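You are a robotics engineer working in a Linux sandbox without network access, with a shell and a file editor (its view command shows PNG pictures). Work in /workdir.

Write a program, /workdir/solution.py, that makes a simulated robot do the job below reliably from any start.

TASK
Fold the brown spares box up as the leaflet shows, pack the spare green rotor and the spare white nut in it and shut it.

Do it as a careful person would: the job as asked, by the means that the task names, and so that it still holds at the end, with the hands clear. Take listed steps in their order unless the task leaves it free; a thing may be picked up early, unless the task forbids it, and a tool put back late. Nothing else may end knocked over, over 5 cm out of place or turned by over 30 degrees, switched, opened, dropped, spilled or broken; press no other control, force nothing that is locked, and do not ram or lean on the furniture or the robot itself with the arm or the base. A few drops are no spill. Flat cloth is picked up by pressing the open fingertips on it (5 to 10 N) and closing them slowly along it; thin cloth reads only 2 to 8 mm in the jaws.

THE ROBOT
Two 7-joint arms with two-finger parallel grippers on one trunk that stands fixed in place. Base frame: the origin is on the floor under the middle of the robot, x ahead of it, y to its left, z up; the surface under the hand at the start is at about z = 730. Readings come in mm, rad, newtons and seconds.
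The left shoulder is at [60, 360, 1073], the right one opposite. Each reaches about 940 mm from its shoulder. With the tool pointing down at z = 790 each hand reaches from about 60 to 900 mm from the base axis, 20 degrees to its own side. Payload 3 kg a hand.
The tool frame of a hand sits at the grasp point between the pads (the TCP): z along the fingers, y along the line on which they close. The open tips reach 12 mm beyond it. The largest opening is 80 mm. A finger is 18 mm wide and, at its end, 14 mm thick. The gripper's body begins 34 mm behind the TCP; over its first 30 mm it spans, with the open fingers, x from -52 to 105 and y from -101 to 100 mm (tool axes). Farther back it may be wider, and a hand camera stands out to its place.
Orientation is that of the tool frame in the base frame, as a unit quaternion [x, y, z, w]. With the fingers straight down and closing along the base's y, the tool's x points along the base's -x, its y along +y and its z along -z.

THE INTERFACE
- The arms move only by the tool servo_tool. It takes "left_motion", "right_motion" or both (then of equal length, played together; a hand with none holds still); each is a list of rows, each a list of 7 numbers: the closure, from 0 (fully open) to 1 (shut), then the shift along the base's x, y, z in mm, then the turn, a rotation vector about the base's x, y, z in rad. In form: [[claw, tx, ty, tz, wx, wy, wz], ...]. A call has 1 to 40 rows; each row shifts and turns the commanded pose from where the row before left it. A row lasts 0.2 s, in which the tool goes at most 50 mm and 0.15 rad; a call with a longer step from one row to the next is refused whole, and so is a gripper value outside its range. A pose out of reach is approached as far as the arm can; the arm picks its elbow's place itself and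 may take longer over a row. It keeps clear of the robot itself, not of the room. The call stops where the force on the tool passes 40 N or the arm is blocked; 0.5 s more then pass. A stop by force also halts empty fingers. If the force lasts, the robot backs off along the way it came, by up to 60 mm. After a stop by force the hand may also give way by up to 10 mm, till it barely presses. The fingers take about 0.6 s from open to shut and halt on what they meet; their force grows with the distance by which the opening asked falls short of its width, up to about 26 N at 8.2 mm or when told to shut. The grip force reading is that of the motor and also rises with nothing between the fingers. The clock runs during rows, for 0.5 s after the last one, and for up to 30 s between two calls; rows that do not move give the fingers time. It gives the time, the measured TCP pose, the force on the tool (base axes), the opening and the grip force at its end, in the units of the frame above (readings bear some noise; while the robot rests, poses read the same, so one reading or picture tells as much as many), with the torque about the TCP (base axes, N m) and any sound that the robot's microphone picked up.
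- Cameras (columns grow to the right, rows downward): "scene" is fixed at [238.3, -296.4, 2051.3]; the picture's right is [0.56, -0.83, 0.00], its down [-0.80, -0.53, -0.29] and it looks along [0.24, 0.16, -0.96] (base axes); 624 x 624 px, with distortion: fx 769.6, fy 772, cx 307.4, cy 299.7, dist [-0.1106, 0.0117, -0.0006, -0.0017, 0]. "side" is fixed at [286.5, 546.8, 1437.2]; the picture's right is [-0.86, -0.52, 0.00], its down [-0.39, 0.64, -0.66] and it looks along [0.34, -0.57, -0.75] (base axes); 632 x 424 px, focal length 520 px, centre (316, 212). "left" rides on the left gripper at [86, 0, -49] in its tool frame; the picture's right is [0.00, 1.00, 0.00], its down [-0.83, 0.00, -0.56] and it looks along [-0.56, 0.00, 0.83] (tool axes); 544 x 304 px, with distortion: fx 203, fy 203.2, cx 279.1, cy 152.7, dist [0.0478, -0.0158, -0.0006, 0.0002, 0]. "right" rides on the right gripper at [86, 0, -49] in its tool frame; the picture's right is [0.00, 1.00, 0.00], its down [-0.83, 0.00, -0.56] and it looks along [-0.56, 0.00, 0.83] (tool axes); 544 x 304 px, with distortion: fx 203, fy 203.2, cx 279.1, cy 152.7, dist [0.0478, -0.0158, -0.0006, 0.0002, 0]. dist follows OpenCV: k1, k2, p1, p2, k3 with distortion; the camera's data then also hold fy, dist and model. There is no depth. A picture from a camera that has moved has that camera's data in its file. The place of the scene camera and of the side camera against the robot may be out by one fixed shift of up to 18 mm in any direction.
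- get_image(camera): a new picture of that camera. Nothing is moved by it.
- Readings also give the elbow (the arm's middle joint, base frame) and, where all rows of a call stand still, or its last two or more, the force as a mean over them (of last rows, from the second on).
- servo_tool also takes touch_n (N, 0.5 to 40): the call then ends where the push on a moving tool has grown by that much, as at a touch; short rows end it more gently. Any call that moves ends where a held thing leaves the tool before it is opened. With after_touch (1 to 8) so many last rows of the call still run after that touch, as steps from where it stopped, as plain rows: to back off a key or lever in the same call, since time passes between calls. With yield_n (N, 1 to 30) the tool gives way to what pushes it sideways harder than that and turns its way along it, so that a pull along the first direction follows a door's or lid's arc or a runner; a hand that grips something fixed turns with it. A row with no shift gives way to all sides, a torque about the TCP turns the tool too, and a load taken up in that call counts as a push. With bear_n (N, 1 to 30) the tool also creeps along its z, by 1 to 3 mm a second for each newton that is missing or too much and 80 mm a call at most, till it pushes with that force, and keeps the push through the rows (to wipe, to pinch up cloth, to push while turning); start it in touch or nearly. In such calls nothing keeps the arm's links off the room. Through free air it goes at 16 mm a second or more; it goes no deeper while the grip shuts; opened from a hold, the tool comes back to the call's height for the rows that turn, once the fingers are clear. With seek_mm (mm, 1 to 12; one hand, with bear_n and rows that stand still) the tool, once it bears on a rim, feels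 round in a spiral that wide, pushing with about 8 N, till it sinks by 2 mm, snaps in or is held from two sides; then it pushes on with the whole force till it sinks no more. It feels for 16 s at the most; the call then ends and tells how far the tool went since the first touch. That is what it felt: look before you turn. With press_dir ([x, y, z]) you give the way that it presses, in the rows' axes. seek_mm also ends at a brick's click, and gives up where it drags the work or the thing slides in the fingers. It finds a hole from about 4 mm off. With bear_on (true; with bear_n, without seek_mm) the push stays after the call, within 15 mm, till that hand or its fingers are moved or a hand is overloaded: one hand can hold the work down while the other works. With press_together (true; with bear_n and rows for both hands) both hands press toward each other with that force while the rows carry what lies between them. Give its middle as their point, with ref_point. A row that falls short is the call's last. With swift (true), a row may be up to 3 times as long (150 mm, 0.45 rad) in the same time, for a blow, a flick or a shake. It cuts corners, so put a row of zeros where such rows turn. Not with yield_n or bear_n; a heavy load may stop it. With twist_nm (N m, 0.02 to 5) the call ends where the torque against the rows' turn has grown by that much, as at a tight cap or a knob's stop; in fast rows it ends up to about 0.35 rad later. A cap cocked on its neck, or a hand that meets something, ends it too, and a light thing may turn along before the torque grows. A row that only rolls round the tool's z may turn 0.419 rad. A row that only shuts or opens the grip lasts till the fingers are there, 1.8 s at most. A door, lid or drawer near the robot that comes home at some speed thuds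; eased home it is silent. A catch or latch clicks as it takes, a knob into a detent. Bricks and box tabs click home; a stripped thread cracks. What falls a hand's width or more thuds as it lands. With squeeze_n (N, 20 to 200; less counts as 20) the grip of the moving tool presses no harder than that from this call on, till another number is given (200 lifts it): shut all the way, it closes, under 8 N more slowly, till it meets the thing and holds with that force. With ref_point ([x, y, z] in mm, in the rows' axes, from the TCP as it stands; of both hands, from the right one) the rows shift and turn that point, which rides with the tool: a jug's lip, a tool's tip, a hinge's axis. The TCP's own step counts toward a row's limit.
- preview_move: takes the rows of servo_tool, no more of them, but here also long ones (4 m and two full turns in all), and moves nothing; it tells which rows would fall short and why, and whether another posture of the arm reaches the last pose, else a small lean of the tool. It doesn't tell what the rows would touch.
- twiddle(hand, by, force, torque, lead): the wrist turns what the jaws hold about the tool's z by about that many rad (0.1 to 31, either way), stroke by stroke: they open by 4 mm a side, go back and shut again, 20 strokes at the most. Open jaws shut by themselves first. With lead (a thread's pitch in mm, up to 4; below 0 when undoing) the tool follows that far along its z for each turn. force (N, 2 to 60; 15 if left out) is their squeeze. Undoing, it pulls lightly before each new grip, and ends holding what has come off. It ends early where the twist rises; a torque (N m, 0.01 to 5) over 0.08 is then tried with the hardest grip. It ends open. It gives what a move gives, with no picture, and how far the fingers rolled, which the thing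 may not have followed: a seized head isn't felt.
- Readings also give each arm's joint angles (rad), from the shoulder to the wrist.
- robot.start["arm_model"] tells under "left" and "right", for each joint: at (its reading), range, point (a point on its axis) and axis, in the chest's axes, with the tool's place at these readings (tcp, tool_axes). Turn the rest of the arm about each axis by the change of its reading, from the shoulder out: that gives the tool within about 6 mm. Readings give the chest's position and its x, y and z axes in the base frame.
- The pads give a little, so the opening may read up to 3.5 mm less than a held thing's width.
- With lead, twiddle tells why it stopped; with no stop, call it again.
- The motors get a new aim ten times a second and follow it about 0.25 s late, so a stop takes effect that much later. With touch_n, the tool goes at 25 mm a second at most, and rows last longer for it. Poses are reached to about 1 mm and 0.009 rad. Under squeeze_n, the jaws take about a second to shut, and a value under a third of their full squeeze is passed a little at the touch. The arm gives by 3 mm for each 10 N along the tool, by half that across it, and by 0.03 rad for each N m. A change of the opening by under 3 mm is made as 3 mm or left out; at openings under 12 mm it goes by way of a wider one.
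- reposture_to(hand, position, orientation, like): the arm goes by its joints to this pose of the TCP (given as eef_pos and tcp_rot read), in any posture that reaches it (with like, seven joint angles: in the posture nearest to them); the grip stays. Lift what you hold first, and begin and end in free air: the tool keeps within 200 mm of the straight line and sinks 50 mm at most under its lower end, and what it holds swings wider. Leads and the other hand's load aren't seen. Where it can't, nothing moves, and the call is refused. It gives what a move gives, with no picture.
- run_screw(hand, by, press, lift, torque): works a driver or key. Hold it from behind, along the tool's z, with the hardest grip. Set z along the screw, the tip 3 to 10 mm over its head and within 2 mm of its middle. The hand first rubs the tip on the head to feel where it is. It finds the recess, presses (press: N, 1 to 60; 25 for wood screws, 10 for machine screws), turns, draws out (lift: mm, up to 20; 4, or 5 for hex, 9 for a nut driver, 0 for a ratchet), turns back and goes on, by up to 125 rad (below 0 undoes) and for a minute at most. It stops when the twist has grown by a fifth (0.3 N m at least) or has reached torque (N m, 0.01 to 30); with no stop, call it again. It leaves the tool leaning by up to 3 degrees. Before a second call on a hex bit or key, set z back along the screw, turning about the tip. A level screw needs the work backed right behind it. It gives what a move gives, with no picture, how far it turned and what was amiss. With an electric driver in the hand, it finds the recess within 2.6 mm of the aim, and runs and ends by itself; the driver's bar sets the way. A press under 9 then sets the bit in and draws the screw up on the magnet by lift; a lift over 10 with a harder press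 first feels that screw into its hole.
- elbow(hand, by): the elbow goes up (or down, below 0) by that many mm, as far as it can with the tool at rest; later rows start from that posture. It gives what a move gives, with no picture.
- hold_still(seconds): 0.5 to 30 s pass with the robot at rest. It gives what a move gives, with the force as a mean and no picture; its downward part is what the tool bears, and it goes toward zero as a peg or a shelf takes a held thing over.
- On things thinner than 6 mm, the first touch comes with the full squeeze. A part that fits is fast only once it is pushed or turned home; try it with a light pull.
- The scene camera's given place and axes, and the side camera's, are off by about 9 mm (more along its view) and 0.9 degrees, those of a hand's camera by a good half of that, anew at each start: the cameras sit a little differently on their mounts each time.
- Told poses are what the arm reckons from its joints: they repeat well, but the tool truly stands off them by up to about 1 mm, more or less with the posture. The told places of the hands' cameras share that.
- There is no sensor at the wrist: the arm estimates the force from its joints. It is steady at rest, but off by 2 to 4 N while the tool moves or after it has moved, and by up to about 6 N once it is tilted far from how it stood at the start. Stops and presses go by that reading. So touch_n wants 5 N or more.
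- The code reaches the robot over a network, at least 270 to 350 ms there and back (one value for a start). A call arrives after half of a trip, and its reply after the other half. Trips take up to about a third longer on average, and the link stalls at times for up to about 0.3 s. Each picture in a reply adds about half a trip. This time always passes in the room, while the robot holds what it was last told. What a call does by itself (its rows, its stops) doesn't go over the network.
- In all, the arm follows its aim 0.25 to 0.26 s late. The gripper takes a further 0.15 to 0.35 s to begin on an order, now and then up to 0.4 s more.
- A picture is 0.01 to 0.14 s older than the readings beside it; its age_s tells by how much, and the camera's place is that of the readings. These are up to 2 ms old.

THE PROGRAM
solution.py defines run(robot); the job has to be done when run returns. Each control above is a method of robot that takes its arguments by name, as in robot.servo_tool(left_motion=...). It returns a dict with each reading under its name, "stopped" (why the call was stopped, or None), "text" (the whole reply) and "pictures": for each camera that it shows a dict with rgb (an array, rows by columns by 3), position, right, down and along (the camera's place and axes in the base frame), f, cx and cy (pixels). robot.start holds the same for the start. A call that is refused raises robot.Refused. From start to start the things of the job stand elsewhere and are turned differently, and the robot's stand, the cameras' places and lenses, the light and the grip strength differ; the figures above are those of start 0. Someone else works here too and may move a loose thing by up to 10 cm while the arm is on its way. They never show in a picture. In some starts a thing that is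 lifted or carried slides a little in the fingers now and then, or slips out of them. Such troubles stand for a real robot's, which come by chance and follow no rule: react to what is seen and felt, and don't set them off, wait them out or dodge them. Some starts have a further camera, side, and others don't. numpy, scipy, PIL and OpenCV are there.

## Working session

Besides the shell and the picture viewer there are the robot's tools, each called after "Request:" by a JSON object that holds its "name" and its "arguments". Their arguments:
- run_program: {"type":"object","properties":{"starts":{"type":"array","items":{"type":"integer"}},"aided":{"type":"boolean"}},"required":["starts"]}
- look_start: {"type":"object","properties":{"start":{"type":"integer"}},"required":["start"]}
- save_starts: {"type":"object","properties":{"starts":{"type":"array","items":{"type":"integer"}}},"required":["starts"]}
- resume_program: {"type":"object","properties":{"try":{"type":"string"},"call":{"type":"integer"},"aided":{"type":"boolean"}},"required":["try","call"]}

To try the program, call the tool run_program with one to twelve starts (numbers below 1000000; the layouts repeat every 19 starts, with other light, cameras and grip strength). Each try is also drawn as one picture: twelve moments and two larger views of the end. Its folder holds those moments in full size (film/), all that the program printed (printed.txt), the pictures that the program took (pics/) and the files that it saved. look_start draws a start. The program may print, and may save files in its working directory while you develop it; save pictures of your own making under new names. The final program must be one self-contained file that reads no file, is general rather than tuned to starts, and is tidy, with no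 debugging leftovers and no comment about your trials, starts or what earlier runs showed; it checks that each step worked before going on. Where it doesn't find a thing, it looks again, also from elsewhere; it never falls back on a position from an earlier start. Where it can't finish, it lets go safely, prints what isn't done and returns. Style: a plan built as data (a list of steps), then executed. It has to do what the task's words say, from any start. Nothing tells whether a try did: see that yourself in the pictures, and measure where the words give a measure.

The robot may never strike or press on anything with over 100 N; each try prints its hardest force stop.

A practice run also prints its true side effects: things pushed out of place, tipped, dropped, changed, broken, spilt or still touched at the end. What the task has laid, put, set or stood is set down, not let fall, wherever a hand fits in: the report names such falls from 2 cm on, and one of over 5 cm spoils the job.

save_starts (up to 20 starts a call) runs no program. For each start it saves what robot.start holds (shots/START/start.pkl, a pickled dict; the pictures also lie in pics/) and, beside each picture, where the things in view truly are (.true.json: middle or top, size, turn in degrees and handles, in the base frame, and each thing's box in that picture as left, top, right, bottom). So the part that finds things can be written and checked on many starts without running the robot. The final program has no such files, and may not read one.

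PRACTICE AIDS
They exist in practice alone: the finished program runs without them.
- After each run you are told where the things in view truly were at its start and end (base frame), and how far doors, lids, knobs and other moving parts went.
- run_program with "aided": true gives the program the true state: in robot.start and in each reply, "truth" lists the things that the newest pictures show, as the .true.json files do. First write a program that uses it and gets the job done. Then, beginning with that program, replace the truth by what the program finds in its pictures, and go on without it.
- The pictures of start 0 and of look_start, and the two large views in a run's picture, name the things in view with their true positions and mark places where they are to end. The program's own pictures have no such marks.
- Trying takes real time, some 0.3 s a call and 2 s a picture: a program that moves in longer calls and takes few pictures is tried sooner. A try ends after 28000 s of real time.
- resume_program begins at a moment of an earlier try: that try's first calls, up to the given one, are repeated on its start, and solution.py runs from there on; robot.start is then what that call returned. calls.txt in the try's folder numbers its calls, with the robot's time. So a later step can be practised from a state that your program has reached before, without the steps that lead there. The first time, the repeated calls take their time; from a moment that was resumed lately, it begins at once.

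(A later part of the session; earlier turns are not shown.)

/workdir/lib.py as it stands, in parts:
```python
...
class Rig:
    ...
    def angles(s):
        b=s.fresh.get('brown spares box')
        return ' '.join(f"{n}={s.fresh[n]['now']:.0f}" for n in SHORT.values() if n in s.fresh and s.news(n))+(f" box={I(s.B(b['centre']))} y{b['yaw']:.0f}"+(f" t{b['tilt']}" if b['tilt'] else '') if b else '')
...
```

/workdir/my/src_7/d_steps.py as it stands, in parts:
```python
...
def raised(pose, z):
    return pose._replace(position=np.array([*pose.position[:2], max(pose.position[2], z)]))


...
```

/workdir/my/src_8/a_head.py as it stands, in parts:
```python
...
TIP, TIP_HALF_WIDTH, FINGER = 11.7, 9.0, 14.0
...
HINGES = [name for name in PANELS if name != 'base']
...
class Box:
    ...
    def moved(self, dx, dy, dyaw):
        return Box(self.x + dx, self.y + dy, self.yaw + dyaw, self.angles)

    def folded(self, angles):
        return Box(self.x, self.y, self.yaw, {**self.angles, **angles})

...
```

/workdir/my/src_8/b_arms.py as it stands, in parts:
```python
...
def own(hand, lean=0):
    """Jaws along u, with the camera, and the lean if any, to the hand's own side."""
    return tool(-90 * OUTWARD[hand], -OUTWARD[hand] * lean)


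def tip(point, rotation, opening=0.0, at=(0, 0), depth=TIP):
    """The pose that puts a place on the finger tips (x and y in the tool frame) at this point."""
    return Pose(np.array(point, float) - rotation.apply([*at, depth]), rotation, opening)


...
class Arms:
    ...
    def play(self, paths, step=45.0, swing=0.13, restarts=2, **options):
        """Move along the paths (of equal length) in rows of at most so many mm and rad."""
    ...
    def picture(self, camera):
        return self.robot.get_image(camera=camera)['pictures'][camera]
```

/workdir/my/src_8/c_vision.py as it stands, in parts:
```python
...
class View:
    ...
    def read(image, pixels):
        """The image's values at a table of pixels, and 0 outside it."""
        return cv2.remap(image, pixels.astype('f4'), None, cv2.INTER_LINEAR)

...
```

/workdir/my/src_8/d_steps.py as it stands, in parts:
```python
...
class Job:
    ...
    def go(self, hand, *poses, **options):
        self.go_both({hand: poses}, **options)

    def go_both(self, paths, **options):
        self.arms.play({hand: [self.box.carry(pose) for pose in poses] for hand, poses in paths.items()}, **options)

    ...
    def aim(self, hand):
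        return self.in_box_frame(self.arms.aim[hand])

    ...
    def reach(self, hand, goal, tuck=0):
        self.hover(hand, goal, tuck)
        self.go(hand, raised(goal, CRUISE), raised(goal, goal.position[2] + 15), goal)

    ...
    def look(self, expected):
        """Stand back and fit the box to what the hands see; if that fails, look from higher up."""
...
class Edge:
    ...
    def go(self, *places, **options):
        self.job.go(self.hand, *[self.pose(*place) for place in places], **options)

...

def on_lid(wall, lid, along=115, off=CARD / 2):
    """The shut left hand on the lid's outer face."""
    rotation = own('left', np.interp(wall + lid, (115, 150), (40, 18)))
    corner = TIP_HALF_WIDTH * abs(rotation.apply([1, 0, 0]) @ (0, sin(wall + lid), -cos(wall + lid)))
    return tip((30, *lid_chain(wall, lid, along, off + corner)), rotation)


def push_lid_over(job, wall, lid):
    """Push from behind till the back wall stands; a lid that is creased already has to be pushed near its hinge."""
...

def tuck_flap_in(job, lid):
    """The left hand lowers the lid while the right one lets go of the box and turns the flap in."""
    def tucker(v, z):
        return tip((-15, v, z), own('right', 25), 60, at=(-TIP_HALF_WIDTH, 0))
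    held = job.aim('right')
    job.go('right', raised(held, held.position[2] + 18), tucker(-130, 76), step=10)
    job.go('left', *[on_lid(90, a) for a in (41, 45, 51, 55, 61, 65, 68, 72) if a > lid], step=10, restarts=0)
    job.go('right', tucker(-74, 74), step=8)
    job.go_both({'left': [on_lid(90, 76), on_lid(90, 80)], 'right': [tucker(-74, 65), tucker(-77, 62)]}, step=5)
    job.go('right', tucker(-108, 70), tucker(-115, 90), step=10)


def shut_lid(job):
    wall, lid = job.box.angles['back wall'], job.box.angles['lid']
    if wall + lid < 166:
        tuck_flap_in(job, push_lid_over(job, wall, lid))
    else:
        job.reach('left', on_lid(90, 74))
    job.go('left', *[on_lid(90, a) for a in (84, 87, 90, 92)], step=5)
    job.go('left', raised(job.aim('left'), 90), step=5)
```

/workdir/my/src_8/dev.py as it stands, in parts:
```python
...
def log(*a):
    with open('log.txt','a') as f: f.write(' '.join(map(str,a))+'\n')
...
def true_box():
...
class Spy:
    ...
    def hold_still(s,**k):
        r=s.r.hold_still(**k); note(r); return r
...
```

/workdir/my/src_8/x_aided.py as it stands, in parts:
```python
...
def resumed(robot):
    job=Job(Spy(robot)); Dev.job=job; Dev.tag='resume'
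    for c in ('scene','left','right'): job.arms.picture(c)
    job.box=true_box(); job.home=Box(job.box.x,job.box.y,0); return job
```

```bash
cd /workdir && C=200 my/G 134_start78 "^== bend the flap" 1,16; echo ...; C=200 my/G 134_start78 "^== shut" 1,40; echo; C=200 my/G 134_start77 "^== shut" 1,20; echo;  C=200 my/G 134_start74 "^== shut" 1,20
```

```text
== bend the flap up
[546] reach  R 0,162,60 e 0,0,0 F -1,-1,1 w70.0 |
[548] pin_lid  R 0,175,25 e 0,1,0 F 0,-2,0 w70.0 | BW=24 box=-1,7 y-0 t20
[550] press  R -1,176,18 e 1,1,10 F -4,-7,19 w69.8 | box=-1,9 y-0 t24
[551] press  R -1,176,18 e 2,1,12 F -4,-8,21 w69.8 | box=-1,9 y-0 t24
[559] reach  L 0,338,21 e 0,0,0 F -1,1,0 | box=-1,9 y-0 t24 L:cube-FL-11
[570] pry  L 0,352,37 e 0,5,2 F -1,11,2 | FL=37 box=-1,9 y-0 t24
[571] pry  L 0,370,38 e 0,-1,0 F -2,-2,-1 | FL=14 box=-1,9 y-0 t24
[574] sweep  L -1,366,21 e -1,0,0 F 1,0,-1 | box=-1,9 y-0 t24
[577] sweep  L 0,324,43 e 0,2,-1 F 1,7,-2 | FL=83 box=-1,9 y-0 t24 L:cube-FL-7
[579] sweep  L 0,297,37 e 0,1,0 F 0,4,0 | FL=132 box=-1,9 y-0 t24 L:cube-FL-10
[582] sweep  L 0,332,80 e 0,0,0 F 2,2,0 | FL=68 box=-1,9 y-0 t24
>> at 532,18 y0.3 err 0.5,-1.8,0.3 BW=27(26) LID=-1(-0) FL=70(68) q0.95 clicks 2
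== pack the rotor
>> spot rotor 591,-278 594,-282,746
>> spot rotor 591,-278 594,-282,746
...
== shut the lid
[692] reach  R -15,-82,73 e 0,0,0 F 2,0,0 w59.9 |
[694] press  R -16,-83,66 e 1,1,8 F -3,1,21 w59.8 |
[696] push_lid_over  L 29,287,71 e -1,0,0 F -2,1,1 w34.6 | FL=72
[703] push_lid_over  L 29,34,167 e -1,1,1 F -1,3,-1 | BW=90 LID=31 FL=68 box=0,1 y-0 t1
[706] tuck_flap_in  R -15,-143,84 e 0,0,1 F 0,1,0 w59.9 | LID=27 RB=90 box=-1,-12 y-1
[709] tuck_flap_in  L 29,-16,98 e -1,1,0 F -1,1,1 | LID=68 box=-3,-20 y-2
[711] tuck_flap_in  (l F -1,2,6) R -15,-88,80 e 0,-1,-1 F 0,-4,-4 w59.9 | LID=66 FL=129 box=-2,-21 y-2
[713] tuck_flap_in  L 29,-19,90 e -1,1,7 F -3,4,14 R -15,-92,67 e 0,-1,-2 F 0,-4,-5 w59.9 | LID=73 box=-2,-21 y-2
[715] tuck_flap_in  (l F 1,1,3) R -15,-128,98 e 0,0,1 F 0,1,-1 w59.9 | LID=77 FL=92 box=-2,-21 y-2
[717] shut_lid  L 30,-22,84 e 0,1,23 F 0,1,0 STOP7l 47 N | FL=74 box=-3,-21 y-2
[718] shut_lid  R -15,-128,96 e 0,0,0 F 0,1,0 w59.9 | box=-3,-21 y-2
[720] shut_lid  L 30,-23,68 e 0,0,6 F -3,3,15 | LID=89 FL=10 box=-3,-21 y-2
[722] shut_lid  L 30,-22,90 e 0,1,0 F 1,-1,-2 | BW=87 LID=78 FL=35 box=-2,-23 y-2
>> at 531,-0 y-1.7 err 1.7,-1.0,0.2 BW=46(84) LID=50(48) q0.95 clicks 2
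[742] reach  R -15,-110,48 e 0,0,0 F -1,0,1 w59.9 | BW=48 RB=88 LB=88 box=-2,1 y-0
[744] push_lid_over  L 30,155,70 e 0,0,0 F 0,2,-1 w25.0 | box=-2,1 y-0
[749] push_lid_over  L 29,0,129 e -1,0,0 F 1,3,-1 | LID=64 box=-2,-5 y-0 L:cam-LID-16
[751] tuck_flap_in  R -15,-144,83 e 0,-1,0 F -1,1,-1 w59.9 | BW=82 box=-2,-5 y-1
[753] tuck_flap_in  L 30,-16,97 e 0,0,0 F 0,2,1 | BW=86 LID=76 box=-1,-6 y-1
[756] tuck_flap_in  (l F -6,11,22) R -15,-92,75 e 0,-5,-6 F 5,-10,-15 w60.3 | BW=90 LID=68 FL=90 RB=90 box=1,-2 y-2
[758] tuck_flap_in  L 33,-16,102 e 3,4,19 F 0,5,6 R -15,-93,65 e 0,-3,-4 F 1,-3,-3 w59.9 STOP4l 44 N | LID=75 FL=83 box=0,-2 y-2
[760] tuck_flap_in  L 33,-16,101 e 3,4,18 F 0,5,9 R -15,-97,62 e 0,-7,-7 F 0,-6,-4 w59.9 STOP4l 48 N | FL=68 box=0,0 y-2
[761] tuck_flap_in  L 35,-13,95 e 5,7,12 F 0,2,1 R -15,-100,61 e 0,-9,-8 F 1,-3,-1 w59.9 STOP4l 42 N | BW=86 LID=78 FL=44 RW=90 LW=90 box=2,7 y-3
!! While trying to shut the lid: STOP4l 42 N (the readings are from after the stop); the commanded pose is now the measured one
>> at 533,-6 y-4.6 err 1.2,-0.7,0.0 BW=52(67) LID=46(50) q0.98 clicks 2
[780] reach  R -15,-110,48 e 0,0,0 F 1,0,1 w59.9 | BW=51
[783] push_lid_over  L 30,151,74 e 0,0,0 F -2,1,-1 w20.0 |
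[788] push_lid_over  L 30,0,129 e 0,0,0 F 2,1,0 | LID=63 box=-1,-4 y-0 L:cam-LID-15
[790] tuck_flap_in  R -16,-142,83 e -1,1,0 F 0,0,-1 w59.9 | BW=82 box=-1,-5 y-1
[792] tuck_flap_in  L 31,-16,98 e 1,0,0 F 1,1,0 | BW=86 LID=76 box=-1,-7 y-1
[795] tuck_flap_in  (l F -4,18,23) R -14,-94,75 e 1,-7,-6 F 3,-18,-17 w60.5 | BW=88 LID=68 FL=74 RB=90 box=3,0 y-2
[796] tuck_flap_in  L 33,-16,98 e 3,4,15 F -3,12,35 R -16,-93,64 e -1,-3,-5 F 2,-9,-14 w60.1 | BW=90 LID=71 FL=89 box=3,-1 y-3
[799] tuck_flap_in  (l F 2,0,4) R -15,-128,97 e 0,0,0 F 1,-2,-3 w59.9 | BW=88 LID=82 FL=-8 box=1,-3 y-1
[801] shut_lid  L 30,-23,66 e 0,0,5 F -3,3,13 | LID=91 FL=-11 box=0,-3 y-1
[803] shut_lid  L 30,-22,90 e 0,0,0 F 1,0,-1 | LID=81 FL=11 box=0,-3 y-1
>> at 534,-12 y-5.6 err 1.3,-1.2,0.2 BW=55(71) LID=47(53) q0.91 clicks 2
[823] reach  R -15,-110,48 e 0,0,0 F 0,0,1 w59.9 | BW=52 RB=88
[826] push_lid_over  L 29,147,76 e -1,1,-1 F 0,2,-1 w19.6 |
[831] push_lid_over  L 30,0,129 e 0,1,0 F 1,1,-2 | LID=63 RW=87 LW=87 box=-1,-5 y-0 L:cam-LID-12

== shut the lid
[660] reach  R -15,-83,74 e 0,-1,0 F -2,-3,3 w60.1 |
[662] press  R -16,-84,66 e 1,0,8 F -3,-3,20 w60.5 |
[664] push_lid_over  L 30,288,72 e 0,1,0 F -1,0,0 w39.6 |
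[671] push_lid_over  L 29,35,167 e -1,1,1 F -1,1,1 | BW=90 LID=31 box=-1,0 y-0 t1
[673] tuck_flap_in  R -15,-144,83 e 0,-1,1 F -1,-1,1 w60.1 | LID=27 RB=90 box=0,-10 y-1
[676] tuck_flap_in  L 30,-16,98 e 0,1,1 F 1,0,2 | LID=69 box=0,-15 y-2
[679] tuck_flap_in  (l F -1,1,7) R -15,-88,81 e 0,-1,0 F -1,-4,-2 w60.1 | LID=67 FL=127 box=0,-17 y-2
[681] tuck_flap_in  L 30,-18,87 e 0,2,4 F -2,6,8 R -15,-92,68 e 0,-2,-1 F -2,-6,-2 w60.1 | LID=75 box=0,-15 y-2
[684] tuck_flap_in  (l F -1,1,1) R -15,-127,98 e 0,1,1 F -1,-3,2 w60.1 | LID=78 FL=96 box=0,-15 y-2
[686] shut_lid  L 29,-22,62 e -1,1,1 F -1,1,3 | LID=93 FL=87 box=0,-15 y-2
[688] shut_lid  L 30,-21,90 e 0,1,0 F 1,1,0 | box=0,-15 y-2
>> at 531,4 y-2.4 err 0.4,-1.5,-0.1 BW=89(90) LID=92(93) q0.90 clicks 2
!! The box is folded, packed and shut.

== shut the lid
[675] reach  R -15,-83,74 e 0,0,0 F 1,-1,2 w61.5 |
[676] press  R -15,-85,66 e 1,0,8 F 0,1,20 w61.5 |
[680] push_lid_over  L 31,288,68 e 1,-1,0 F 2,0,1 w14.6 | FL=70
[687] push_lid_over  L 31,33,168 e 1,0,1 F 2,2,0 | BW=90 LID=31 FL=67 box=0,0 y-0 t1
[690] tuck_flap_in  R -15,-143,83 e 0,0,0 F 0,0,1 w61.5 | LID=28 RB=90 box=-1,-10 y-2
[693] tuck_flap_in  L 30,-16,98 e 0,0,1 F 3,1,0 | LID=68 box=-1,-16 y-2
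[695] tuck_flap_in  (l F 0,2,6) R -15,-88,80 e 0,-1,-1 F 2,-3,-4 w58.8 | LID=66 FL=126 box=-1,-17 y-3
[697] tuck_flap_in  L 31,-20,88 e 1,0,4 F 2,3,3 R -15,-92,68 e 0,-2,-1 F 1,-4,-2 w58.8 | LID=75 box=0,-16 y-2
[699] tuck_flap_in  R -15,-129,97 e 0,0,1 F 1,-1,-1 w58.8 | LID=78 FL=95 box=0,-17 y-2
[702] shut_lid  L 30,-23,62 e 0,0,1 F 1,-1,1 | LID=92 FL=88 box=-1,-17 y-2
[704] shut_lid  L 30,-23,90 e 0,-1,0 F 3,0,-1 | box=-1,-17 y-2
>> at 533,1 y-2.4 err 0.3,-0.8,-0.1 BW=88(89) LID=97(92) q0.91 clicks 2
!! The box is folded, packed and shut.
```

```bash
cd /workdir && awk '/^== shut/{f=1} f' runs/134_start78/log.txt | sed -n 11,24p | cut -c1-190; echo ...; tail -n 8 runs/134_start78/log.txt | cut -c1-190; ls runs/134_start78/*.pkl | tail -n 9 | tr '\n' ' '; ls my | tr '\n' ' '; echo; for d in runs/1[23]*; do [ -f $d/log.txt ] && awk '/^== shut/{f=1} f' $d/log.txt | grep -m5 tuck_flap_in | tail -n 1 | grep -o "LID=[0-9]* FL=[0-9]*\|box=[-0-9,]* y[-0-9]*" | tr '\n' ' ' && echo -n "; "; done
```

```text
[715] tuck_flap_in  (l F 1,1,3) R -15,-128,98 e 0,0,1 F 0,1,-1 w59.9 | LID=77 FL=92 box=-2,-21 y-2
[717] shut_lid  L 30,-22,84 e 0,1,23 F 0,1,0 stopped in row 7 (left hand): the force on the tool passed its limit at 47 N | FL=74 box=-3,-21 y-2
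[718] shut_lid  R -15,-128,96 e 0,0,0 F 0,1,0 w59.9 | box=-3,-21 y-2
[720] shut_lid  L 30,-23,68 e 0,0,6 F -3,3,15 | LID=89 FL=10 box=-3,-21 y-2
[722] shut_lid  L 30,-22,90 e 0,1,0 F 1,-1,-2 | BW=87 LID=78 FL=35 box=-2,-23 y-2
[724] lift_off  L 30,57,126 e 0,0,1 F 1,1,-1 R -16,-128,124 e -1,0,-1 F 1,-1,0 w59.9 | BW=84 LID=70 FL=39 LB=89 box=-2,-23 y-2
  reposture
  reposture
[731] stand_back  L 0,260,272 e 0,0,0 F 1,0,0 R 0,-140,192 e 0,0,0 F 0,1,-1 | LID=48 FL=43 box=-4,-17 y-2
>> at 531,-0 y-1.7 err 1.7,-1.0,0.2 BW=46(84) LID=50(48) q0.95 clicks 2
  reposture
[742] reach  R -15,-110,48 e 0,0,0 F -1,0,1 w59.9 | BW=48 RB=88 LB=88 box=-2,1 y-0
[744] push_lid_over  L 30,155,70 e 0,0,0 F 0,2,-1 w25.0 | box=-2,1 y-0
[749] push_lid_over  L 29,0,129 e -1,0,0 F 1,3,-1 | LID=64 box=-2,-5 y-0 L:body-LID-6 L:cam-LID-16 L:body-RW-9 L:body-FL-31
...
[888] shut_lid  L 30,-22,90 e 0,0,0 F -1,1,-1 | BW=86 LID=82 FL=-6 box=-2,13 y-0
[889] lift_off  L 29,58,125 e -1,0,0 F 0,1,-1 R -16,-128,126 e -1,0,1 F 1,0,0 w59.9 | BW=77 LID=59 box=-2,13 y-1
  reposture
  reposture
[896] stand_back  L 0,260,272 e 0,0,0 F 1,-1,0 R 0,-140,191 e 0,0,-1 F 0,0,-2 | LID=56 box=-2,12 y-1
>> at 535,11 y-6.4 err 1.1,-1.2,0.5 BW=54(77) LID=47(56) q0.91 clicks 2
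[904] lift_off  L -2,328,272 e 0,-1,0 F 1,0,1 R 2,-151,191 e 0,0,-1 F -1,0,-1 |
!! Stopped: could not shut the lid. Not done: shut the lid.
runs/134_start78/look17.pkl runs/134_start78/look18.pkl runs/134_start78/look19.pkl runs/134_start78/look20.pkl runs/134_start78/look21.pkl runs/134_start78/look22.pkl runs/134_start78/look23.pkl runs/134_start78/look24.pkl runs/134_start78/look25.pkl A C D E E2 G L S T T2 V a.png b.png before_tidy.py cal.pkl cal.py chain.py chroma.py close_v1.py close_v2.py ds.py final_132.py gap.py homes.py lay.py leaf0.png leaf1.png leaf2.png leaf3.png leaf4.png leaf5.png leaf6.png leaf7.png leaf8.png leafs.png looks.py o4.py old_sol.py ortho.py ortho2.py ortho3.py post.py reach.py refit.py rooms.py same.py sc0.png sc1.png scenes0.png scenes1.png scenes2.png show.py spots.py spots2.py src_0 src_1 src_2 src_3 src_4 src_5 src_6 src_7 src_8 stiff.py tab.py tidy.py v.png v1.py v2.py v3.py v4.py v5.py v6.py v7.py 
; box=0,2 y-0 ; ; box=0,4 y-0 ; LID=79 FL=95 box=-2,-14 y-2 ; LID=79 FL=95 box=-2,-12 y-1 ; LID=79 FL=95 box=0,-14 y-2 ; LID=79 FL=95 box=1,-10 y-2 ; LID=78 FL=95 box=-1,-13 y-2 ; ; ; LID=82 FL=94 box=0,4 y-0 ; LID=79 FL=95 box=-1,-11 y-2 ; box=0,3 y-0 ; LID=80 FL=93 box=1,-21 y-2 ; box=0,-16 y-2 ; LID=78 FL=95 box=-1,-14 y-2 ; LID=79 FL=95 box=-3,-15 y-1 ; LID=78 FL=95 box=0,-17 y-2 ; LID=78 FL=96 box=0,-15 y-2 ; LID=77 FL=92 box=-2,-21 y-2 ; 
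```

```bash
cd /workdir && python3 - <<'E'
import re
p='src/d_steps.py'; s=open(p).read()
old=s[s.index('def tuck_flap_in'):]
new='''def tuck_flap_in(job, lid):
    """The right hand lets go of the box and turns the flap in; the lid follows its fingers down as they draw back."""
    def tucker(v, z):
        return tip((-15, v, z), own('right', 25), 60, at=(-TIP_HALF_WIDTH, 0))

    def together(*places, **options):
        job.go_both({'left': [on_lid(90, a) for a, _, _ in places], 'right': [tucker(v, z) for _, v, z in places]},
                    restarts=0, **options)
    held = job.aim('right')
    job.go('right', raised(held, held.position[2] + 18), tucker(-136, 76), step=10)
    if lid < 45:
        job.box = job.box.moved(0, -FREE_SLIDE, 0)
    job.go('left', *[on_lid(90, a) for a in (41, 45, 51, 55, 61, 65, 68, 72) if a > lid], step=10, restarts=0)
    job.go('right', tucker(-74, 74), step=8, restarts=0)
    together((76, -74, 65), (79, -77, 62), step=5)
    together((81.5, -88, 62), (83, -104, 64), step=3, touch_n=FLAP_BEARS)
    job.go('right', tucker(-115, 90), step=10)


def shut_lid(job):
    """The last push ends at a touch, so that a flap that has landed on the wall is not crushed."""
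    wall, lid = job.box.angles['back wall'], job.box.angles['lid']
    if wall + lid < 166:
        tuck_flap_in(job, push_lid_over(job, wall, lid))
    else:
        job.reach('left', on_lid(90, 74))
    job.go('left', *[on_lid(90, a) for a in (84, 87, 90, 92)], step=3, restarts=0, touch_n=FLAP_BEARS)
    job.go('left', raised(job.aim('left'), 90), step=5)
'''
s=s.replace(old,new)
s=s.replace('''def on_lid(wall''','''FREE_SLIDE = 6
FLAP_BEARS = 14


def on_lid(wall''')
open(p,'w').write(s)
E
grep -n "== shut" -B3 runs/134_start78/log.txt | cut -c1-80; grep -n "== shut" -B3 runs/134_start74/log.txt | cut -c1-80;  grep -n "== shut" -B3 runs/134_start77/log.txt | cut -c1-80; awk '$2>680 && $2<692' runs/134_start78/calls.txt | tr '\n' ';'; echo;  awk '$2>664 && $2<676' runs/134_start74/calls.txt | tr '\n' ';'; echo; awk '$2>649 && $2<661' runs/134_start77/calls.txt | tr '\n' ';'
```

```text
286-[686] stand_back  L 1,260,272 e 1,0,1 F 0,1,0 R 0,-140,192 e 0,0,0 F 0,0,-2 
287->> at 532,18 y0.3 err 0.5,-1.6,0.3 q0.96 clicks 2
288->> spot nut 585,22 586,18,742
289:== shut the lid
287-[669] stand_back  L 0,260,272 e 0,0,0 F 1,0,-1 R 1,-140,192 e 1,0,0 F 1,-1,-
288->> at 534,19 y0.0 err 0.8,-1.5,0.0 q0.95 clicks 2
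289->> spot nut 589,22 589,18,742
290:== shut the lid
275-[653] stand_back  L 0,260,272 e 0,0,0 F -1,1,0 R 0,-140,192 e 0,0,0 F -1,-1,
276->> at 532,21 y-0.4 err 0.6,-0.1,0.2 q0.96 clicks 2
277->> spot nut 588,23 587,19,742
278:== shut the lid
285 681.4 s reposture_to;286 683.6 s reposture_to;287 685.5 s servo_tool;288 685.8 s get_image;289 686.4 s get_image;290 689.6 s reposture_to;291 691.8 s servo_tool;
287 666.0 s reposture_to;288 668.6 s servo_tool;289 668.9 s get_image;290 669.4 s get_image;291 672.4 s reposture_to;292 674.7 s servo_tool;
274 649.1 s reposture_to;275 651.2 s reposture_to;276 652.9 s servo_tool;277 653.3 s get_image;278 653.9 s get_image;279 657.1 s reposture_to;280 659.6 s servo_tool;
```

```bash
cd /workdir && cat > src/t.py <<'E'
TRY,OFFSET,WAIT='134_start78',0,0
_push=push_lid_over
def push_lid_over(job,wall,lid):
    r=_push(job,wall,lid)
    if lid<20: job.box=job.box.moved(0,OFFSET,0)
    return r
def run(robot):
    job=resumed(robot,TRY)
    job.box=job.box.folded({**{n:90 for n in HINGES},'back wall':27,'lid':-1,'flap':68})
    job.arms.clicks=2
    job.look({})
    play(job,11)
    for k in range(WAIT):
        job.arms.robot.hold_still(seconds=30); job.arms.picture('left'); job.arms.picture('scene'); t=true_box(); log('>> wait',t.angles['back wall'],t.angles['lid'],t.angles['flap'])
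E
cat > my/P <<'E'
#!/bin/bash
# my/P try offset wait: set the test's values and build
cd /workdir && sed -i "1s/.*/TRY,OFFSET,WAIT='$1',$2,${3:-0}/" src/t.py && ./B t
E
chmod +x my/P; my/P 134_start78 0
```

```text
(no output)
```

Request:
{"name": "resume_program", "arguments": {"try": "134_start78", "call": 289, "aided": true}}

```text
start 78: the program ran to its end; ended at 744 s after 28 calls; force stops 0; side effects: none; picture: runs/135_start78/film.png
truly, at the start (base frame, mm): brown spares box middle [535.0, -1.0, 731.0], turned 5.0 degrees; spare green rotor middle [594.0, -282.0, 746.0], turned -38.0 degrees; brown spares box inside top [534.0, 1.0, 733.0], turned 5.0 degrees; spare white nut middle [504.0, -313.0, 743.0], turned -68.0 degrees; brown spares box right back ear middle [645.0, 121.0, 731.0], turned to 0.0 degrees (shut 90.0, open 0.0); brown spares box right lid wing middle [626.0, 232.0, 731.0], turned to 0.0 degrees (shut 90.0, open 0.0); brown spares box back wall middle [525.0, 112.0, 731.0], turned to -0.0 degrees (shut 90.0, open 0.0); brown spares box lid middle [516.0, 220.0, 731.0], turned to 0.0 degrees (shut 90.0, open 0.0); brown spares box right side middle [655.0, 9.0, 731.0], turned to 0.0 degrees (shut 90.0, open 0.0); spares box leaflet middle [851.0, -7.0, 863.0], turned -82.0 degrees; grey tray middle [561.0, -289.0, 735.0], turned -68.0 degrees; brown spares box lid flap middle [508.0, 323.0, 731.0], turned to 0.0 degrees (shut 90.0, open 0.0); brown spares box inner wall middle [548.0, -168.0, 731.0], turned to -0.0 degrees (shut 90.0, open 0.0); brown spares box left lid wing middle [406.0, 214.0, 731.0], turned to 0.0 degrees (shut 90.0, open 0.0); brown spares box left back ear middle [405.0,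 101.0, 731.0], turned to 0.0 degrees (shut 90.0, open 0.0); brown spares box left front ear middle [424.0, -125.0, 731.0], turned to -0.0 degrees (shut 90.0, open 0.0)
truly, at the end (base frame, mm): brown spares box middle [531.0, -3.0, 731.0], turned -3.0 degrees; spare green rotor middle [510.0, -7.0, 745.0], turned -32.0 degrees; brown spares box inside top [531.0, -1.0, 733.0], turned -3.0 degrees; spare white nut middle [587.0, -5.0, 742.0], turned -52.0 degrees; brown spares box wall top middle [527.0, -89.0, 780.0], turned to 88.2 degrees (shut 90.0, open 0.0); brown spares box front wall middle [527.0, -92.0, 756.0], turned to 89.4 degrees (shut 90.0, open 0.0); brown spares box inner wall middle [527.0, -85.0, 756.0], turned to 91.0 degrees (shut 90.0, open 0.0); brown spares box lid flap middle [527.0, -81.0, 753.0], turned to 85.7 degrees (shut 90.0, open 0.0); brown spares box right front ear middle [594.0, -92.0, 756.0], turned to 89.6 degrees (shut 90.0, open 0.0); brown spares box left front ear middle [459.0, -86.0, 756.0], turned to 89.6 degrees (shut 90.0, open 0.0); brown spares box lid middle [531.0, 3.0, 776.0], turned to 94.1 degrees (shut 90.0, open 0.0); brown spares box right lid wing middle [623.0, -4.0, 757.0], turned to 91.1 degrees (shut 90.0, open 0.0); brown spares box right side middle [628.0, -8.0, 756.0], turned to 89.5 degrees (shut 90.0, open 0.0); brown spares box left lid wing middle [440.0, 5.0, 757.0], turned to 91.1 degrees (shut 90.0, open 0.0); brown spares box left side middle [434.0, 2.0, 756.0], turned to 89.5 degrees (shut 90.0, open 0.0); grey tray middle [561.0, -289.0, 735.0], turned -68.0 degrees
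truly, parts that move: brown spares box right back ear turns from 90 (shut) to 0 (open) degrees: 0 at the start, -78.2 to 168.9 on the way, 89.5 at the end; brown spares box right lid wing turns from 90 (shut) to 0 (open) degrees: 0 at the start, 0 to 172 on the way, 91.1 at the end; brown spares box back wall turns from 90 (shut) to 0 (open) degrees: -0 at the start, -0.2 to 90.5 on the way, 88.1 at the end; brown spares box lid turns from 90 (shut) to 0 (open) degrees: 0 at the start, -1.4 to 94.1 on the way, 94.1 at the end; brown spares box right side turns from 90 (shut) to 0 (open) degrees: 0 at the start, 0 to 160.9 on the way, 89.5 at the end; brown spares box lid flap turns from 90 (shut) to 0 (open) degrees: 0 at the start, 0 to 132.4 on the way, 85.7 at the end; brown spares box inner wall turns from 90 (shut) to 0 (open) degrees: -0 at the start, -0.9 to 117.9 on the way, 91 at the end; brown spares box left lid wing turns from 90 (shut) to 0 (open) degrees: 0 at the start, 0 to 172 on the way, 91.1 at the end
```

```bash
cd /workdir && C=200 my/G 135 "^== shut" 1,40
```

```text
== shut the lid
[701] reach  R -15,-83,73 e 0,0,0 F -1,1,1 w59.9 | BW=26 RB=87 LB=86 box=0,2 y-0
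[703] press  R -16,-83,66 e 1,1,8 F -2,1,20 w59.9 | box=0,2 y-0
[707] push_lid_over  L 30,288,70 e 0,0,0 F 0,2,-1 w14.6 | FL=71 box=0,2 y-0
[713] push_lid_over  L 29,34,167 e -1,1,1 F 0,2,1 | BW=90 LID=31 FL=68 box=0,1 y-0 t1
[716] tuck_flap_in  R -15,-149,83 e 0,0,0 F 0,1,0 w59.9 | LID=25 RB=90 box=-1,-16 y-2
[719] tuck_flap_in  L 30,-15,98 e 0,1,1 F 0,-1,0 | LID=69 box=-1,-14 y-3
[722] tuck_flap_in  (l F 0,1,4) R -15,-88,80 e 0,0,-1 F 1,-3,-3 w59.9 | LID=67 FL=125 box=-1,-15 y-3
[724] together  L 30,-18,88 e 0,2,3 F 1,3,7 R -15,-91,68 e 0,-1,-1 F 0,-3,-2 w59.9 | LID=76 box=0,-14 y-3
[727] together  L 29,-21,78 e -1,0,0 F 1,0,1 R -14,-117,71 e 1,0,0 F -1,0,-1 w59.9 | LID=83 FL=94 box=-2,-14 y-3
[729] tuck_flap_in  R -15,-128,96 e 0,0,0 F 1,0,-1 w59.9 | BW=88 box=-1,-15 y-3
[731] shut_lid  L 29,-22,62 e -1,0,1 F 0,0,2 | LID=94 FL=86 box=-1,-15 y-3
[733] shut_lid  L 29,-22,90 e -1,0,0 F 0,2,-1 | box=-1,-15 y-3
>> at 531,-5 y-2.8 err 0.3,-2.0,0.1 BW=84(88) LID=98(94) q0.89 clicks 2
```

```bash
cd /workdir && my/P 134_start78 12
```

```text
(no output)
```

Request:
{"name": "resume_program", "arguments": {"try": "134_start78", "call": 289, "aided": true}}

```text
start 78: the program ran to its end; ended at 744 s after 28 calls; force stops 0; side effects: none; picture: runs/136_start78/film.png
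truly, at the start (base frame, mm): brown spares box middle [535.0, -1.0, 731.0], turned 5.0 degrees; spare green rotor middle [594.0, -282.0, 746.0], turned -38.0 degrees; brown spares box inside top [534.0, 1.0, 733.0], turned 5.0 degrees; spare white nut middle [504.0, -313.0, 743.0], turned -68.0 degrees; brown spares box right back ear middle [645.0, 121.0, 731.0], turned to 0.0 degrees (shut 90.0, open 0.0); brown spares box right lid wing middle [626.0, 232.0, 731.0], turned to 0.0 degrees (shut 90.0, open 0.0); brown spares box back wall middle [525.0, 112.0, 731.0], turned to -0.0 degrees (shut 90.0, open 0.0); brown spares box lid middle [516.0, 220.0, 731.0], turned to 0.0 degrees (shut 90.0, open 0.0); brown spares box right side middle [655.0, 9.0, 731.0], turned to 0.0 degrees (shut 90.0, open 0.0); spares box leaflet middle [851.0, -7.0, 863.0], turned -82.0 degrees; grey tray middle [561.0, -289.0, 735.0], turned -68.0 degrees; brown spares box lid flap middle [508.0, 323.0, 731.0], turned to 0.0 degrees (shut 90.0, open 0.0); brown spares box inner wall middle [548.0, -168.0, 731.0], turned to -0.0 degrees (shut 90.0, open 0.0); brown spares box left lid wing middle [406.0, 214.0, 731.0], turned to 0.0 degrees (shut 90.0, open 0.0); brown spares box left back ear middle [405.0, 101.0, 731.0], turned to 0.0 degrees (shut 90.0, open 0.0); brown spares box left front ear middle [424.0, -125.0, 731.0], turned to -0.0 degrees (shut 90.0, open 0.0)
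truly, at the end (base frame, mm): brown spares box middle [533.0, 1.0, 731.0], turned -1.0 degrees; spare green rotor middle [511.0, 1.0, 745.0], turned -29.0 degrees; brown spares box inside top [533.0, 3.0, 733.0], turned -1.0 degrees; spare white nut middle [587.0, 3.0, 742.0], turned -45.0 degrees; brown spares box wall top middle [531.0, -85.0, 780.0], turned to 88.1 degrees (shut 90.0, open 0.0); brown spares box front wall middle [531.0, -88.0, 756.0], turned to 89.4 degrees (shut 90.0, open 0.0); brown spares box inner wall middle [531.0, -81.0, 756.0], turned to 91.0 degrees (shut 90.0, open 0.0); brown spares box lid flap middle [531.0, -77.0, 753.0], turned to 86.2 degrees (shut 90.0, open 0.0); brown spares box lid middle [533.0, 7.0, 776.0], turned to 93.7 degrees (shut 90.0, open 0.0); brown spares box right lid wing middle [624.0, 3.0, 758.0], turned to 91.1 degrees (shut 90.0, open 0.0); brown spares box right side middle [629.0, -1.0, 756.0], turned to 89.5 degrees (shut 90.0, open 0.0); brown spares box left lid wing middle [441.0, 6.0, 758.0], turned to 91.1 degrees (shut 90.0, open 0.0); brown spares box left side middle [436.0, 3.0, 756.0], turned to 89.5 degrees (shut 90.0, open 0.0); grey tray middle [561.0, -289.0, 735.0], turned -68.0 degrees; brown spares box back wall middle [534.0, 91.0, 756.0], turned to 88.5 degrees (shut 90.0, open 0.0); brown spares box right back ear middle [604.0, 85.0, 756.0], turned to 90.0 degrees (shut 90.0, open 0.0)
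truly, parts that move: brown spares box right back ear turns from 90 (shut) to 0 (open) degrees: 0 at the start, 0 to 90.1 on the way, 90 at the end; brown spares box right lid wing turns from 90 (shut) to 0 (open) degrees: 0 at the start, 0 to 91.1 on the way, 91.1 at the end; brown spares box back wall turns from 90 (shut) to 0 (open) degrees: -0 at the start, -0 to 90.5 on the way, 88.5 at the end; brown spares box lid turns from 90 (shut) to 0 (open) degrees: 0 at the start, -0.9 to 93.7 on the way, 93.7 at the end; brown spares box right side turns from 90 (shut) to 0 (open) degrees: 0 at the start, 0 to 89.5 on the way, 89.5 at the end; brown spares box lid flap turns from 90 (shut) to 0 (open) degrees: 0 at the start, 0 to 131.3 on the way, 86.2 at the end; brown spares box inner wall turns from 90 (shut) to 0 (open) degrees: -0 at the start, -0 to 91 on the way, 91 at the end; brown spares box left lid wing turns from 90 (shut) to 0 (open) degrees: 0 at the start, 0 to 91.1 on the way, 91.1 at the end
```

```bash
cd /workdir && C=200 my/G 136 "^== shut" 6,40; my/P 134_start78 -25
```

```text
[715] tuck_flap_in  R -14,-149,83 e 1,0,0 F 0,2,-1 w59.9 | LID=28 box=-1,-22 y-1
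[719] tuck_flap_in  L 29,-16,98 e -1,0,0 F 2,3,0 | LID=67 box=-1,-23 y-2
[722] tuck_flap_in  (l F 3,5,5) R -14,-88,81 e 1,-1,0 F 1,-5,-4 w59.9 | FL=131 box=0,-24 y-1
[723] together  L 29,-19,91 e -1,1,5 F 0,4,11 R -15,-92,67 e 0,-2,-2 F 1,-3,-5 w59.9 | LID=72 FL=130 box=0,-23 y-1
[726] together  L 29,-21,79 e -1,0,1 F 1,0,1 R -15,-117,71 e 0,0,1 F 0,0,0 w59.9 | LID=82 FL=94 box=-1,-23 y-1
[728] tuck_flap_in  R -15,-128,97 e 0,0,0 F 0,2,0 w59.9 | BW=89 box=-1,-23 y-1
[730] shut_lid  L 29,-22,62 e -1,0,1 F 1,0,4 | LID=94 FL=86 box=0,-23 y-1
[732] shut_lid  L 28,-22,90 e -2,0,0 F 1,0,-2 | box=0,-23 y-1
>> at 533,0 y-1.1 err -0.2,-0.9,0.0 BW=87(88) LID=94(94) q0.82 clicks 2
```

Request:
{"name": "resume_program", "arguments": {"try": "134_start78", "call": 289, "aided": true}}

```text
start 78: the program ran to its end; ended at 743 s after 28 calls; force stops 0; side effects: none; picture: runs/137_start78/film.png
truly, at the start (base frame, mm): brown spares box middle [535.0, -1.0, 731.0], turned 5.0 degrees; spare green rotor middle [594.0, -282.0, 746.0], turned -38.0 degrees; brown spares box inside top [534.0, 1.0, 733.0], turned 5.0 degrees; spare white nut middle [504.0, -313.0, 743.0], turned -68.0 degrees; brown spares box right back ear middle [645.0, 121.0, 731.0], turned to 0.0 degrees (shut 90.0, open 0.0); brown spares box right lid wing middle [626.0, 232.0, 731.0], turned to 0.0 degrees (shut 90.0, open 0.0); brown spares box back wall middle [525.0, 112.0, 731.0], turned to -0.0 degrees (shut 90.0, open 0.0); brown spares box lid middle [516.0, 220.0, 731.0], turned to 0.0 degrees (shut 90.0, open 0.0); brown spares box right side middle [655.0, 9.0, 731.0], turned to 0.0 degrees (shut 90.0, open 0.0); spares box leaflet middle [851.0, -7.0, 863.0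], turned -82.0 degrees; grey tray middle [561.0, -289.0, 735.0], turned -68.0 degrees; brown spares box lid flap middle [508.0, 323.0, 731.0], turned to 0.0 degrees (shut 90.0, open 0.0); brown spares box inner wall middle [548.0, -168.0, 731.0], turned to -0.0 degrees (shut 90.0, open 0.0); brown spares box left lid wing middle [406.0, 214.0, 731.0], turned to 0.0 degrees (shut 90.0, open 0.0); brown spares box left back ear middle [405.0, 101.0, 731.0], turned to 0.0 degrees (shut 90.0, open 0.0); brown spares box left front ear middle [424.0, -125.0, 731.0], turned to -0.0 degrees (shut 90.0, open 0.0)
truly, at the end (base frame, mm): brown spares box middle [532.0, -11.0, 731.0], turned -1.0 degrees; spare green rotor middle [510.0, -12.0, 745.0], turned -28.0 degrees; brown spares box inside top [532.0, -10.0, 733.0], turned -1.0 degrees; spare white nut middle [587.0, -10.0, 742.0], turned -45.0 degrees; brown spares box wall top middle [531.0, -97.0, 780.0], turned to 88.1 degrees (shut 90.0, open 0.0); brown spares box front wall middle [531.0, -101.0, 756.0], turned to 89.4 degrees (shut 90.0, open 0.0); brown spares box inner wall middle [531.0, -93.0, 756.0], turned to 91.0 degrees (shut 90.0, open 0.0); brown spares box lid flap middle [531.0, -89.0, 755.0], turned to 85.6 degrees (shut 90.0, open 0.0); brown spares box lid middle [532.0, -4.0, 777.0], turned to 94.1 degrees (shut 90.0, open 0.0); grey tray middle [561.0, -289.0, 735.0], turned -68.0 degrees; brown spares box right lid wing middle [624.0, -9.0, 758.0], turned to 90.9 degrees (shut 90.0, open 0.0); brown spares box right side middle [629.0, -13.0, 756.0], turned to 89.5 degrees (shut 90.0, open 0.0); brown spares box left lid wing middle [441.0, -5.0, 758.0], turned to 90.9 degrees (shut 90.0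, open 0.0); brown spares box left side middle [436.0, -9.0, 756.0], turned to 89.5 degrees (shut 90.0, open 0.0); brown spares box back wall middle [534.0, 79.0, 756.0], turned to 87.6 degrees (shut 90.0, open 0.0); brown spares box right back ear middle [604.0, 73.0, 756.0], turned to 89.6 degrees (shut 90.0, open 0.0)
truly, parts that move: brown spares box right back ear turns from 90 (shut) to 0 (open) degrees: 0 at the start, 0 to 90 on the way, 89.6 at the end; brown spares box right lid wing turns from 90 (shut) to 0 (open) degrees: 0 at the start, 0 to 91.1 on the way, 90.9 at the end; brown spares box back wall turns from 90 (shut) to 0 (open) degrees: -0 at the start, -0 to 90.5 on the way, 87.6 at the end; brown spares box lid turns from 90 (shut) to 0 (open) degrees: 0 at the start, -0.8 to 94.1 on the way, 94.1 at the end; brown spares box right side turns from 90 (shut) to 0 (open) degrees: 0 at the start, 0 to 89.5 on the way, 89.5 at the end; brown spares box lid flap turns from 90 (shut) to 0 (open) degrees: 0 at the start, 0 to 100.1 on the way, 85.6 at the end; brown spares box inner wall turns from 90 (shut) to 0 (open) degrees: -0 at the start, -0 to 91 on the way, 91 at the end; brown spares box left lid wing turns from 90 (shut) to 0 (open) degrees: 0 at the start, 0 to 91.1 on the way, 90.9 at the end
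```

```bash
cd /workdir && C=200 my/G 137 "^== shut" 6,40
```

```text
[715] tuck_flap_in  R -15,-149,83 e 0,0,0 F 0,1,-1 w59.9 | LID=27 box=-1,13 y-1
[718] tuck_flap_in  L 29,-16,98 e -1,0,1 F 2,2,1 | LID=71 box=0,-2 y-2
[721] tuck_flap_in  R -15,-87,81 e 0,0,0 F 0,-3,0 w59.9 | FL=100 box=0,3 y-1
[723] together  L 28,-20,86 e -2,0,1 F 0,0,0 R -15,-90,69 e 0,0,0 F 1,1,0 w59.9 | LID=79 FL=96 box=0,4 y-1
[726] together  L 29,-21,79 e -1,0,1 F 1,0,2 R -15,-117,72 e 0,0,1 F 1,0,-1 w59.9 | BW=88 LID=85 FL=93 box=0,3 y-1
[727] tuck_flap_in  R -15,-128,97 e 0,0,0 F 0,1,0 w59.9 | box=0,2 y-1
[729] shut_lid  L 29,-23,63 e -1,0,2 F 1,0,2 | LID=94 FL=86 box=0,2 y-1
[732] shut_lid  L 29,-22,90 e -1,0,0 F -1,1,0 | box=0,2 y-1
>> at 533,-12 y-1.1 err 0.5,-0.7,-0.0 BW=88(88) LID=93(94) q0.87 clicks 2
```

```bash
cd /workdir && cat > src/t.py <<'E'
TRY,OFFSET,WAIT='134_start78',0,0
_tuck=tuck_flap_in
def tuck_flap_in(job,lid):
    if lid>45: return _tuck(job,lid)
    go=job.go_both; n=[0]
    def shifted(paths,**k):
        n[0]+=1
        if 'right' in paths and n[0]>1: paths={**paths,'right':[p._replace(position=p.position+(0,OFFSET,0)) for p in paths['right']]}
        go(paths,**k)
    job.go_both=shifted
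    try: _tuck(job,lid)
    finally: job.go_both=go
def run(robot):
    job=resumed(robot,TRY)
    job.box=job.box.folded({**{n:90 for n in HINGES},'back wall':27,'lid':-1,'flap':68})
    job.arms.clicks=2
    job.look({})
    play(job,11)
    for k in range(WAIT):
        job.arms.robot.hold_still(seconds=30); job.arms.picture('left'); job.arms.picture('scene'); t=true_box(); log('>> wait',t.angles['back wall'],t.angles['lid'],t.angles['flap'])
E
my/P 134_start78 -21
```

```text
(no output)
```

Request:
{"name": "resume_program", "arguments": {"try": "134_start78", "call": 289, "aided": true}}

```text
start 78: the program ran to its end; ended at 843 s after 69 calls; force stops 0; side effects: none; picture: runs/138_start78/film.png
truly, at the start (base frame, mm): brown spares box middle [535.0, -1.0, 731.0], turned 5.0 degrees; spare green rotor middle [594.0, -282.0, 746.0], turned -38.0 degrees; brown spares box inside top [534.0, 1.0, 733.0], turned 5.0 degrees; spare white nut middle [504.0, -313.0, 743.0], turned -68.0 degrees; brown spares box right back ear middle [645.0, 121.0, 731.0], turned to 0.0 degrees (shut 90.0, open 0.0); brown spares box right lid wing middle [626.0, 232.0, 731.0], turned to 0.0 degrees (shut 90.0, open 0.0); brown spares box back wall middle [525.0, 112.0, 731.0], turned to -0.0 degrees (shut 90.0, open 0.0); brown spares box lid middle [516.0, 220.0, 731.0], turned to 0.0 degrees (shut 90.0, open 0.0); brown spares box right side middle [655.0, 9.0, 731.0], turned to 0.0 degrees (shut 90.0, open 0.0); spares box leaflet middle [851.0, -7.0, 863.0], turned -82.0 degrees; grey tray middle [561.0, -289.0, 735.0], turned -68.0 degrees; brown spares box lid flap middle [508.0, 323.0, 731.0], turned to 0.0 degrees (shut 90.0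, open 0.0); brown spares box inner wall middle [548.0, -168.0, 731.0], turned to -0.0 degrees (shut 90.0, open 0.0); brown spares box left lid wing middle [406.0, 214.0, 731.0], turned to 0.0 degrees (shut 90.0, open 0.0); brown spares box left back ear middle [405.0, 101.0, 731.0], turned to 0.0 degrees (shut 90.0, open 0.0); brown spares box left front ear middle [424.0, -125.0, 731.0], turned to -0.0 degrees (shut 90.0, open 0.0)
truly, at the end (base frame, mm): brown spares box middle [536.0, 3.0, 731.0], turned -3.0 degrees; spare green rotor middle [514.0, 1.0, 745.0], turned -31.0 degrees; brown spares box inside top [536.0, 5.0, 733.0], turned -3.0 degrees; spare white nut middle [592.0, 0.0, 742.0], turned -47.0 degrees; brown spares box lid flap middle [532.0, -73.0, 799.0], turned to 88.2 degrees (shut 90.0, open 0.0); brown spares box wall top middle [531.0, -83.0, 780.0], turned to 88.5 degrees (shut 90.0, open 0.0); brown spares box front wall middle [531.0, -86.0, 756.0], turned to 89.4 degrees (shut 90.0, open 0.0); brown spares box inner wall middle [531.0, -79.0, 756.0], turned to 90.7 degrees (shut 90.0, open 0.0); brown spares box lid middle [536.0, 14.0, 799.0], turned to 80.7 degrees (shut 90.0, open 0.0); brown spares box right lid wing middle [627.0, 2.0, 781.0], turned to 90.5 degrees (shut 90.0, open 0.0); brown spares box left lid wing middle [444.0, 11.0, 781.0], turned to 90.5 degrees (shut 90.0, open 0.0); brown spares box right side middle [632.0, -2.0, 756.0], turned to 89.2 degrees (shut 90.0, open 0.0); brown spares box left side middle [439.0, 8.0, 756.0], turned to 89.2 degrees (shut 90.0, open 0.0); grey tray middle [561.0, -289.0, 735.0], turned -68.0 degrees; brown spares box back wall middle [540.0, 94.0, 756.0], turned to 86.1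 degrees (shut 90.0, open 0.0); brown spares box right back ear middle [610.0, 86.0, 756.0], turned to 89.3 degrees (shut 90.0, open 0.0)
truly, parts that move: brown spares box right back ear turns from 90 (shut) to 0 (open) degrees: 0 at the start, 0 to 90 on the way, 89.3 at the end; brown spares box right lid wing turns from 90 (shut) to 0 (open) degrees: 0 at the start, 0 to 91.1 on the way, 90.5 at the end; brown spares box back wall turns from 90 (shut) to 0 (open) degrees: -0 at the start, -0 to 90.5 on the way, 86.1 at the end; brown spares box lid turns from 90 (shut) to 0 (open) degrees: 0 at the start, -0.9 to 86.7 on the way, 80.7 at the end; brown spares box right side turns from 90 (shut) to 0 (open) degrees: 0 at the start, 0 to 89.2 on the way, 89.2 at the end; brown spares box lid flap turns from 90 (shut) to 0 (open) degrees: 0 at the start, 0 to 102.6 on the way, 88.2 at the end; brown spares box inner wall turns from 90 (shut) to 0 (open) degrees: -0 at the start, -0 to 91 on the way, 90.7 at the end; brown spares box left lid wing turns from 90 (shut) to 0 (open) degrees: 0 at the start, 0 to 91.1 on the way, 90.5 at the end
While trying to shut the lid: stopped in row 7 (left hand): the force on the tool changed by as much as was asked; the commanded pose now lies on the row's line, as far along as the tool got
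While trying to shut the lid: stopped in row 9 (left hand): the force on the tool changed by as much as was asked; the commanded pose now lies on the row's line, as far along as the tool got
While trying to shut the lid: stopped in row 5 (left hand): the force on the tool changed by as much as was asked; the commanded pose now lies on the row's line, as far along as the tool got
While trying to shut the lid: stopped in row 5 (left hand): the force on the tool changed by as much as was asked; the commanded pose now lies on the row's line, as far along as the tool got
While trying to shut the lid: stopped in row 5 (left hand): the force on the tool changed by as much as was asked; the commanded pose now lies on the row's line, as far along as the tool got
END could not shut the lid
```

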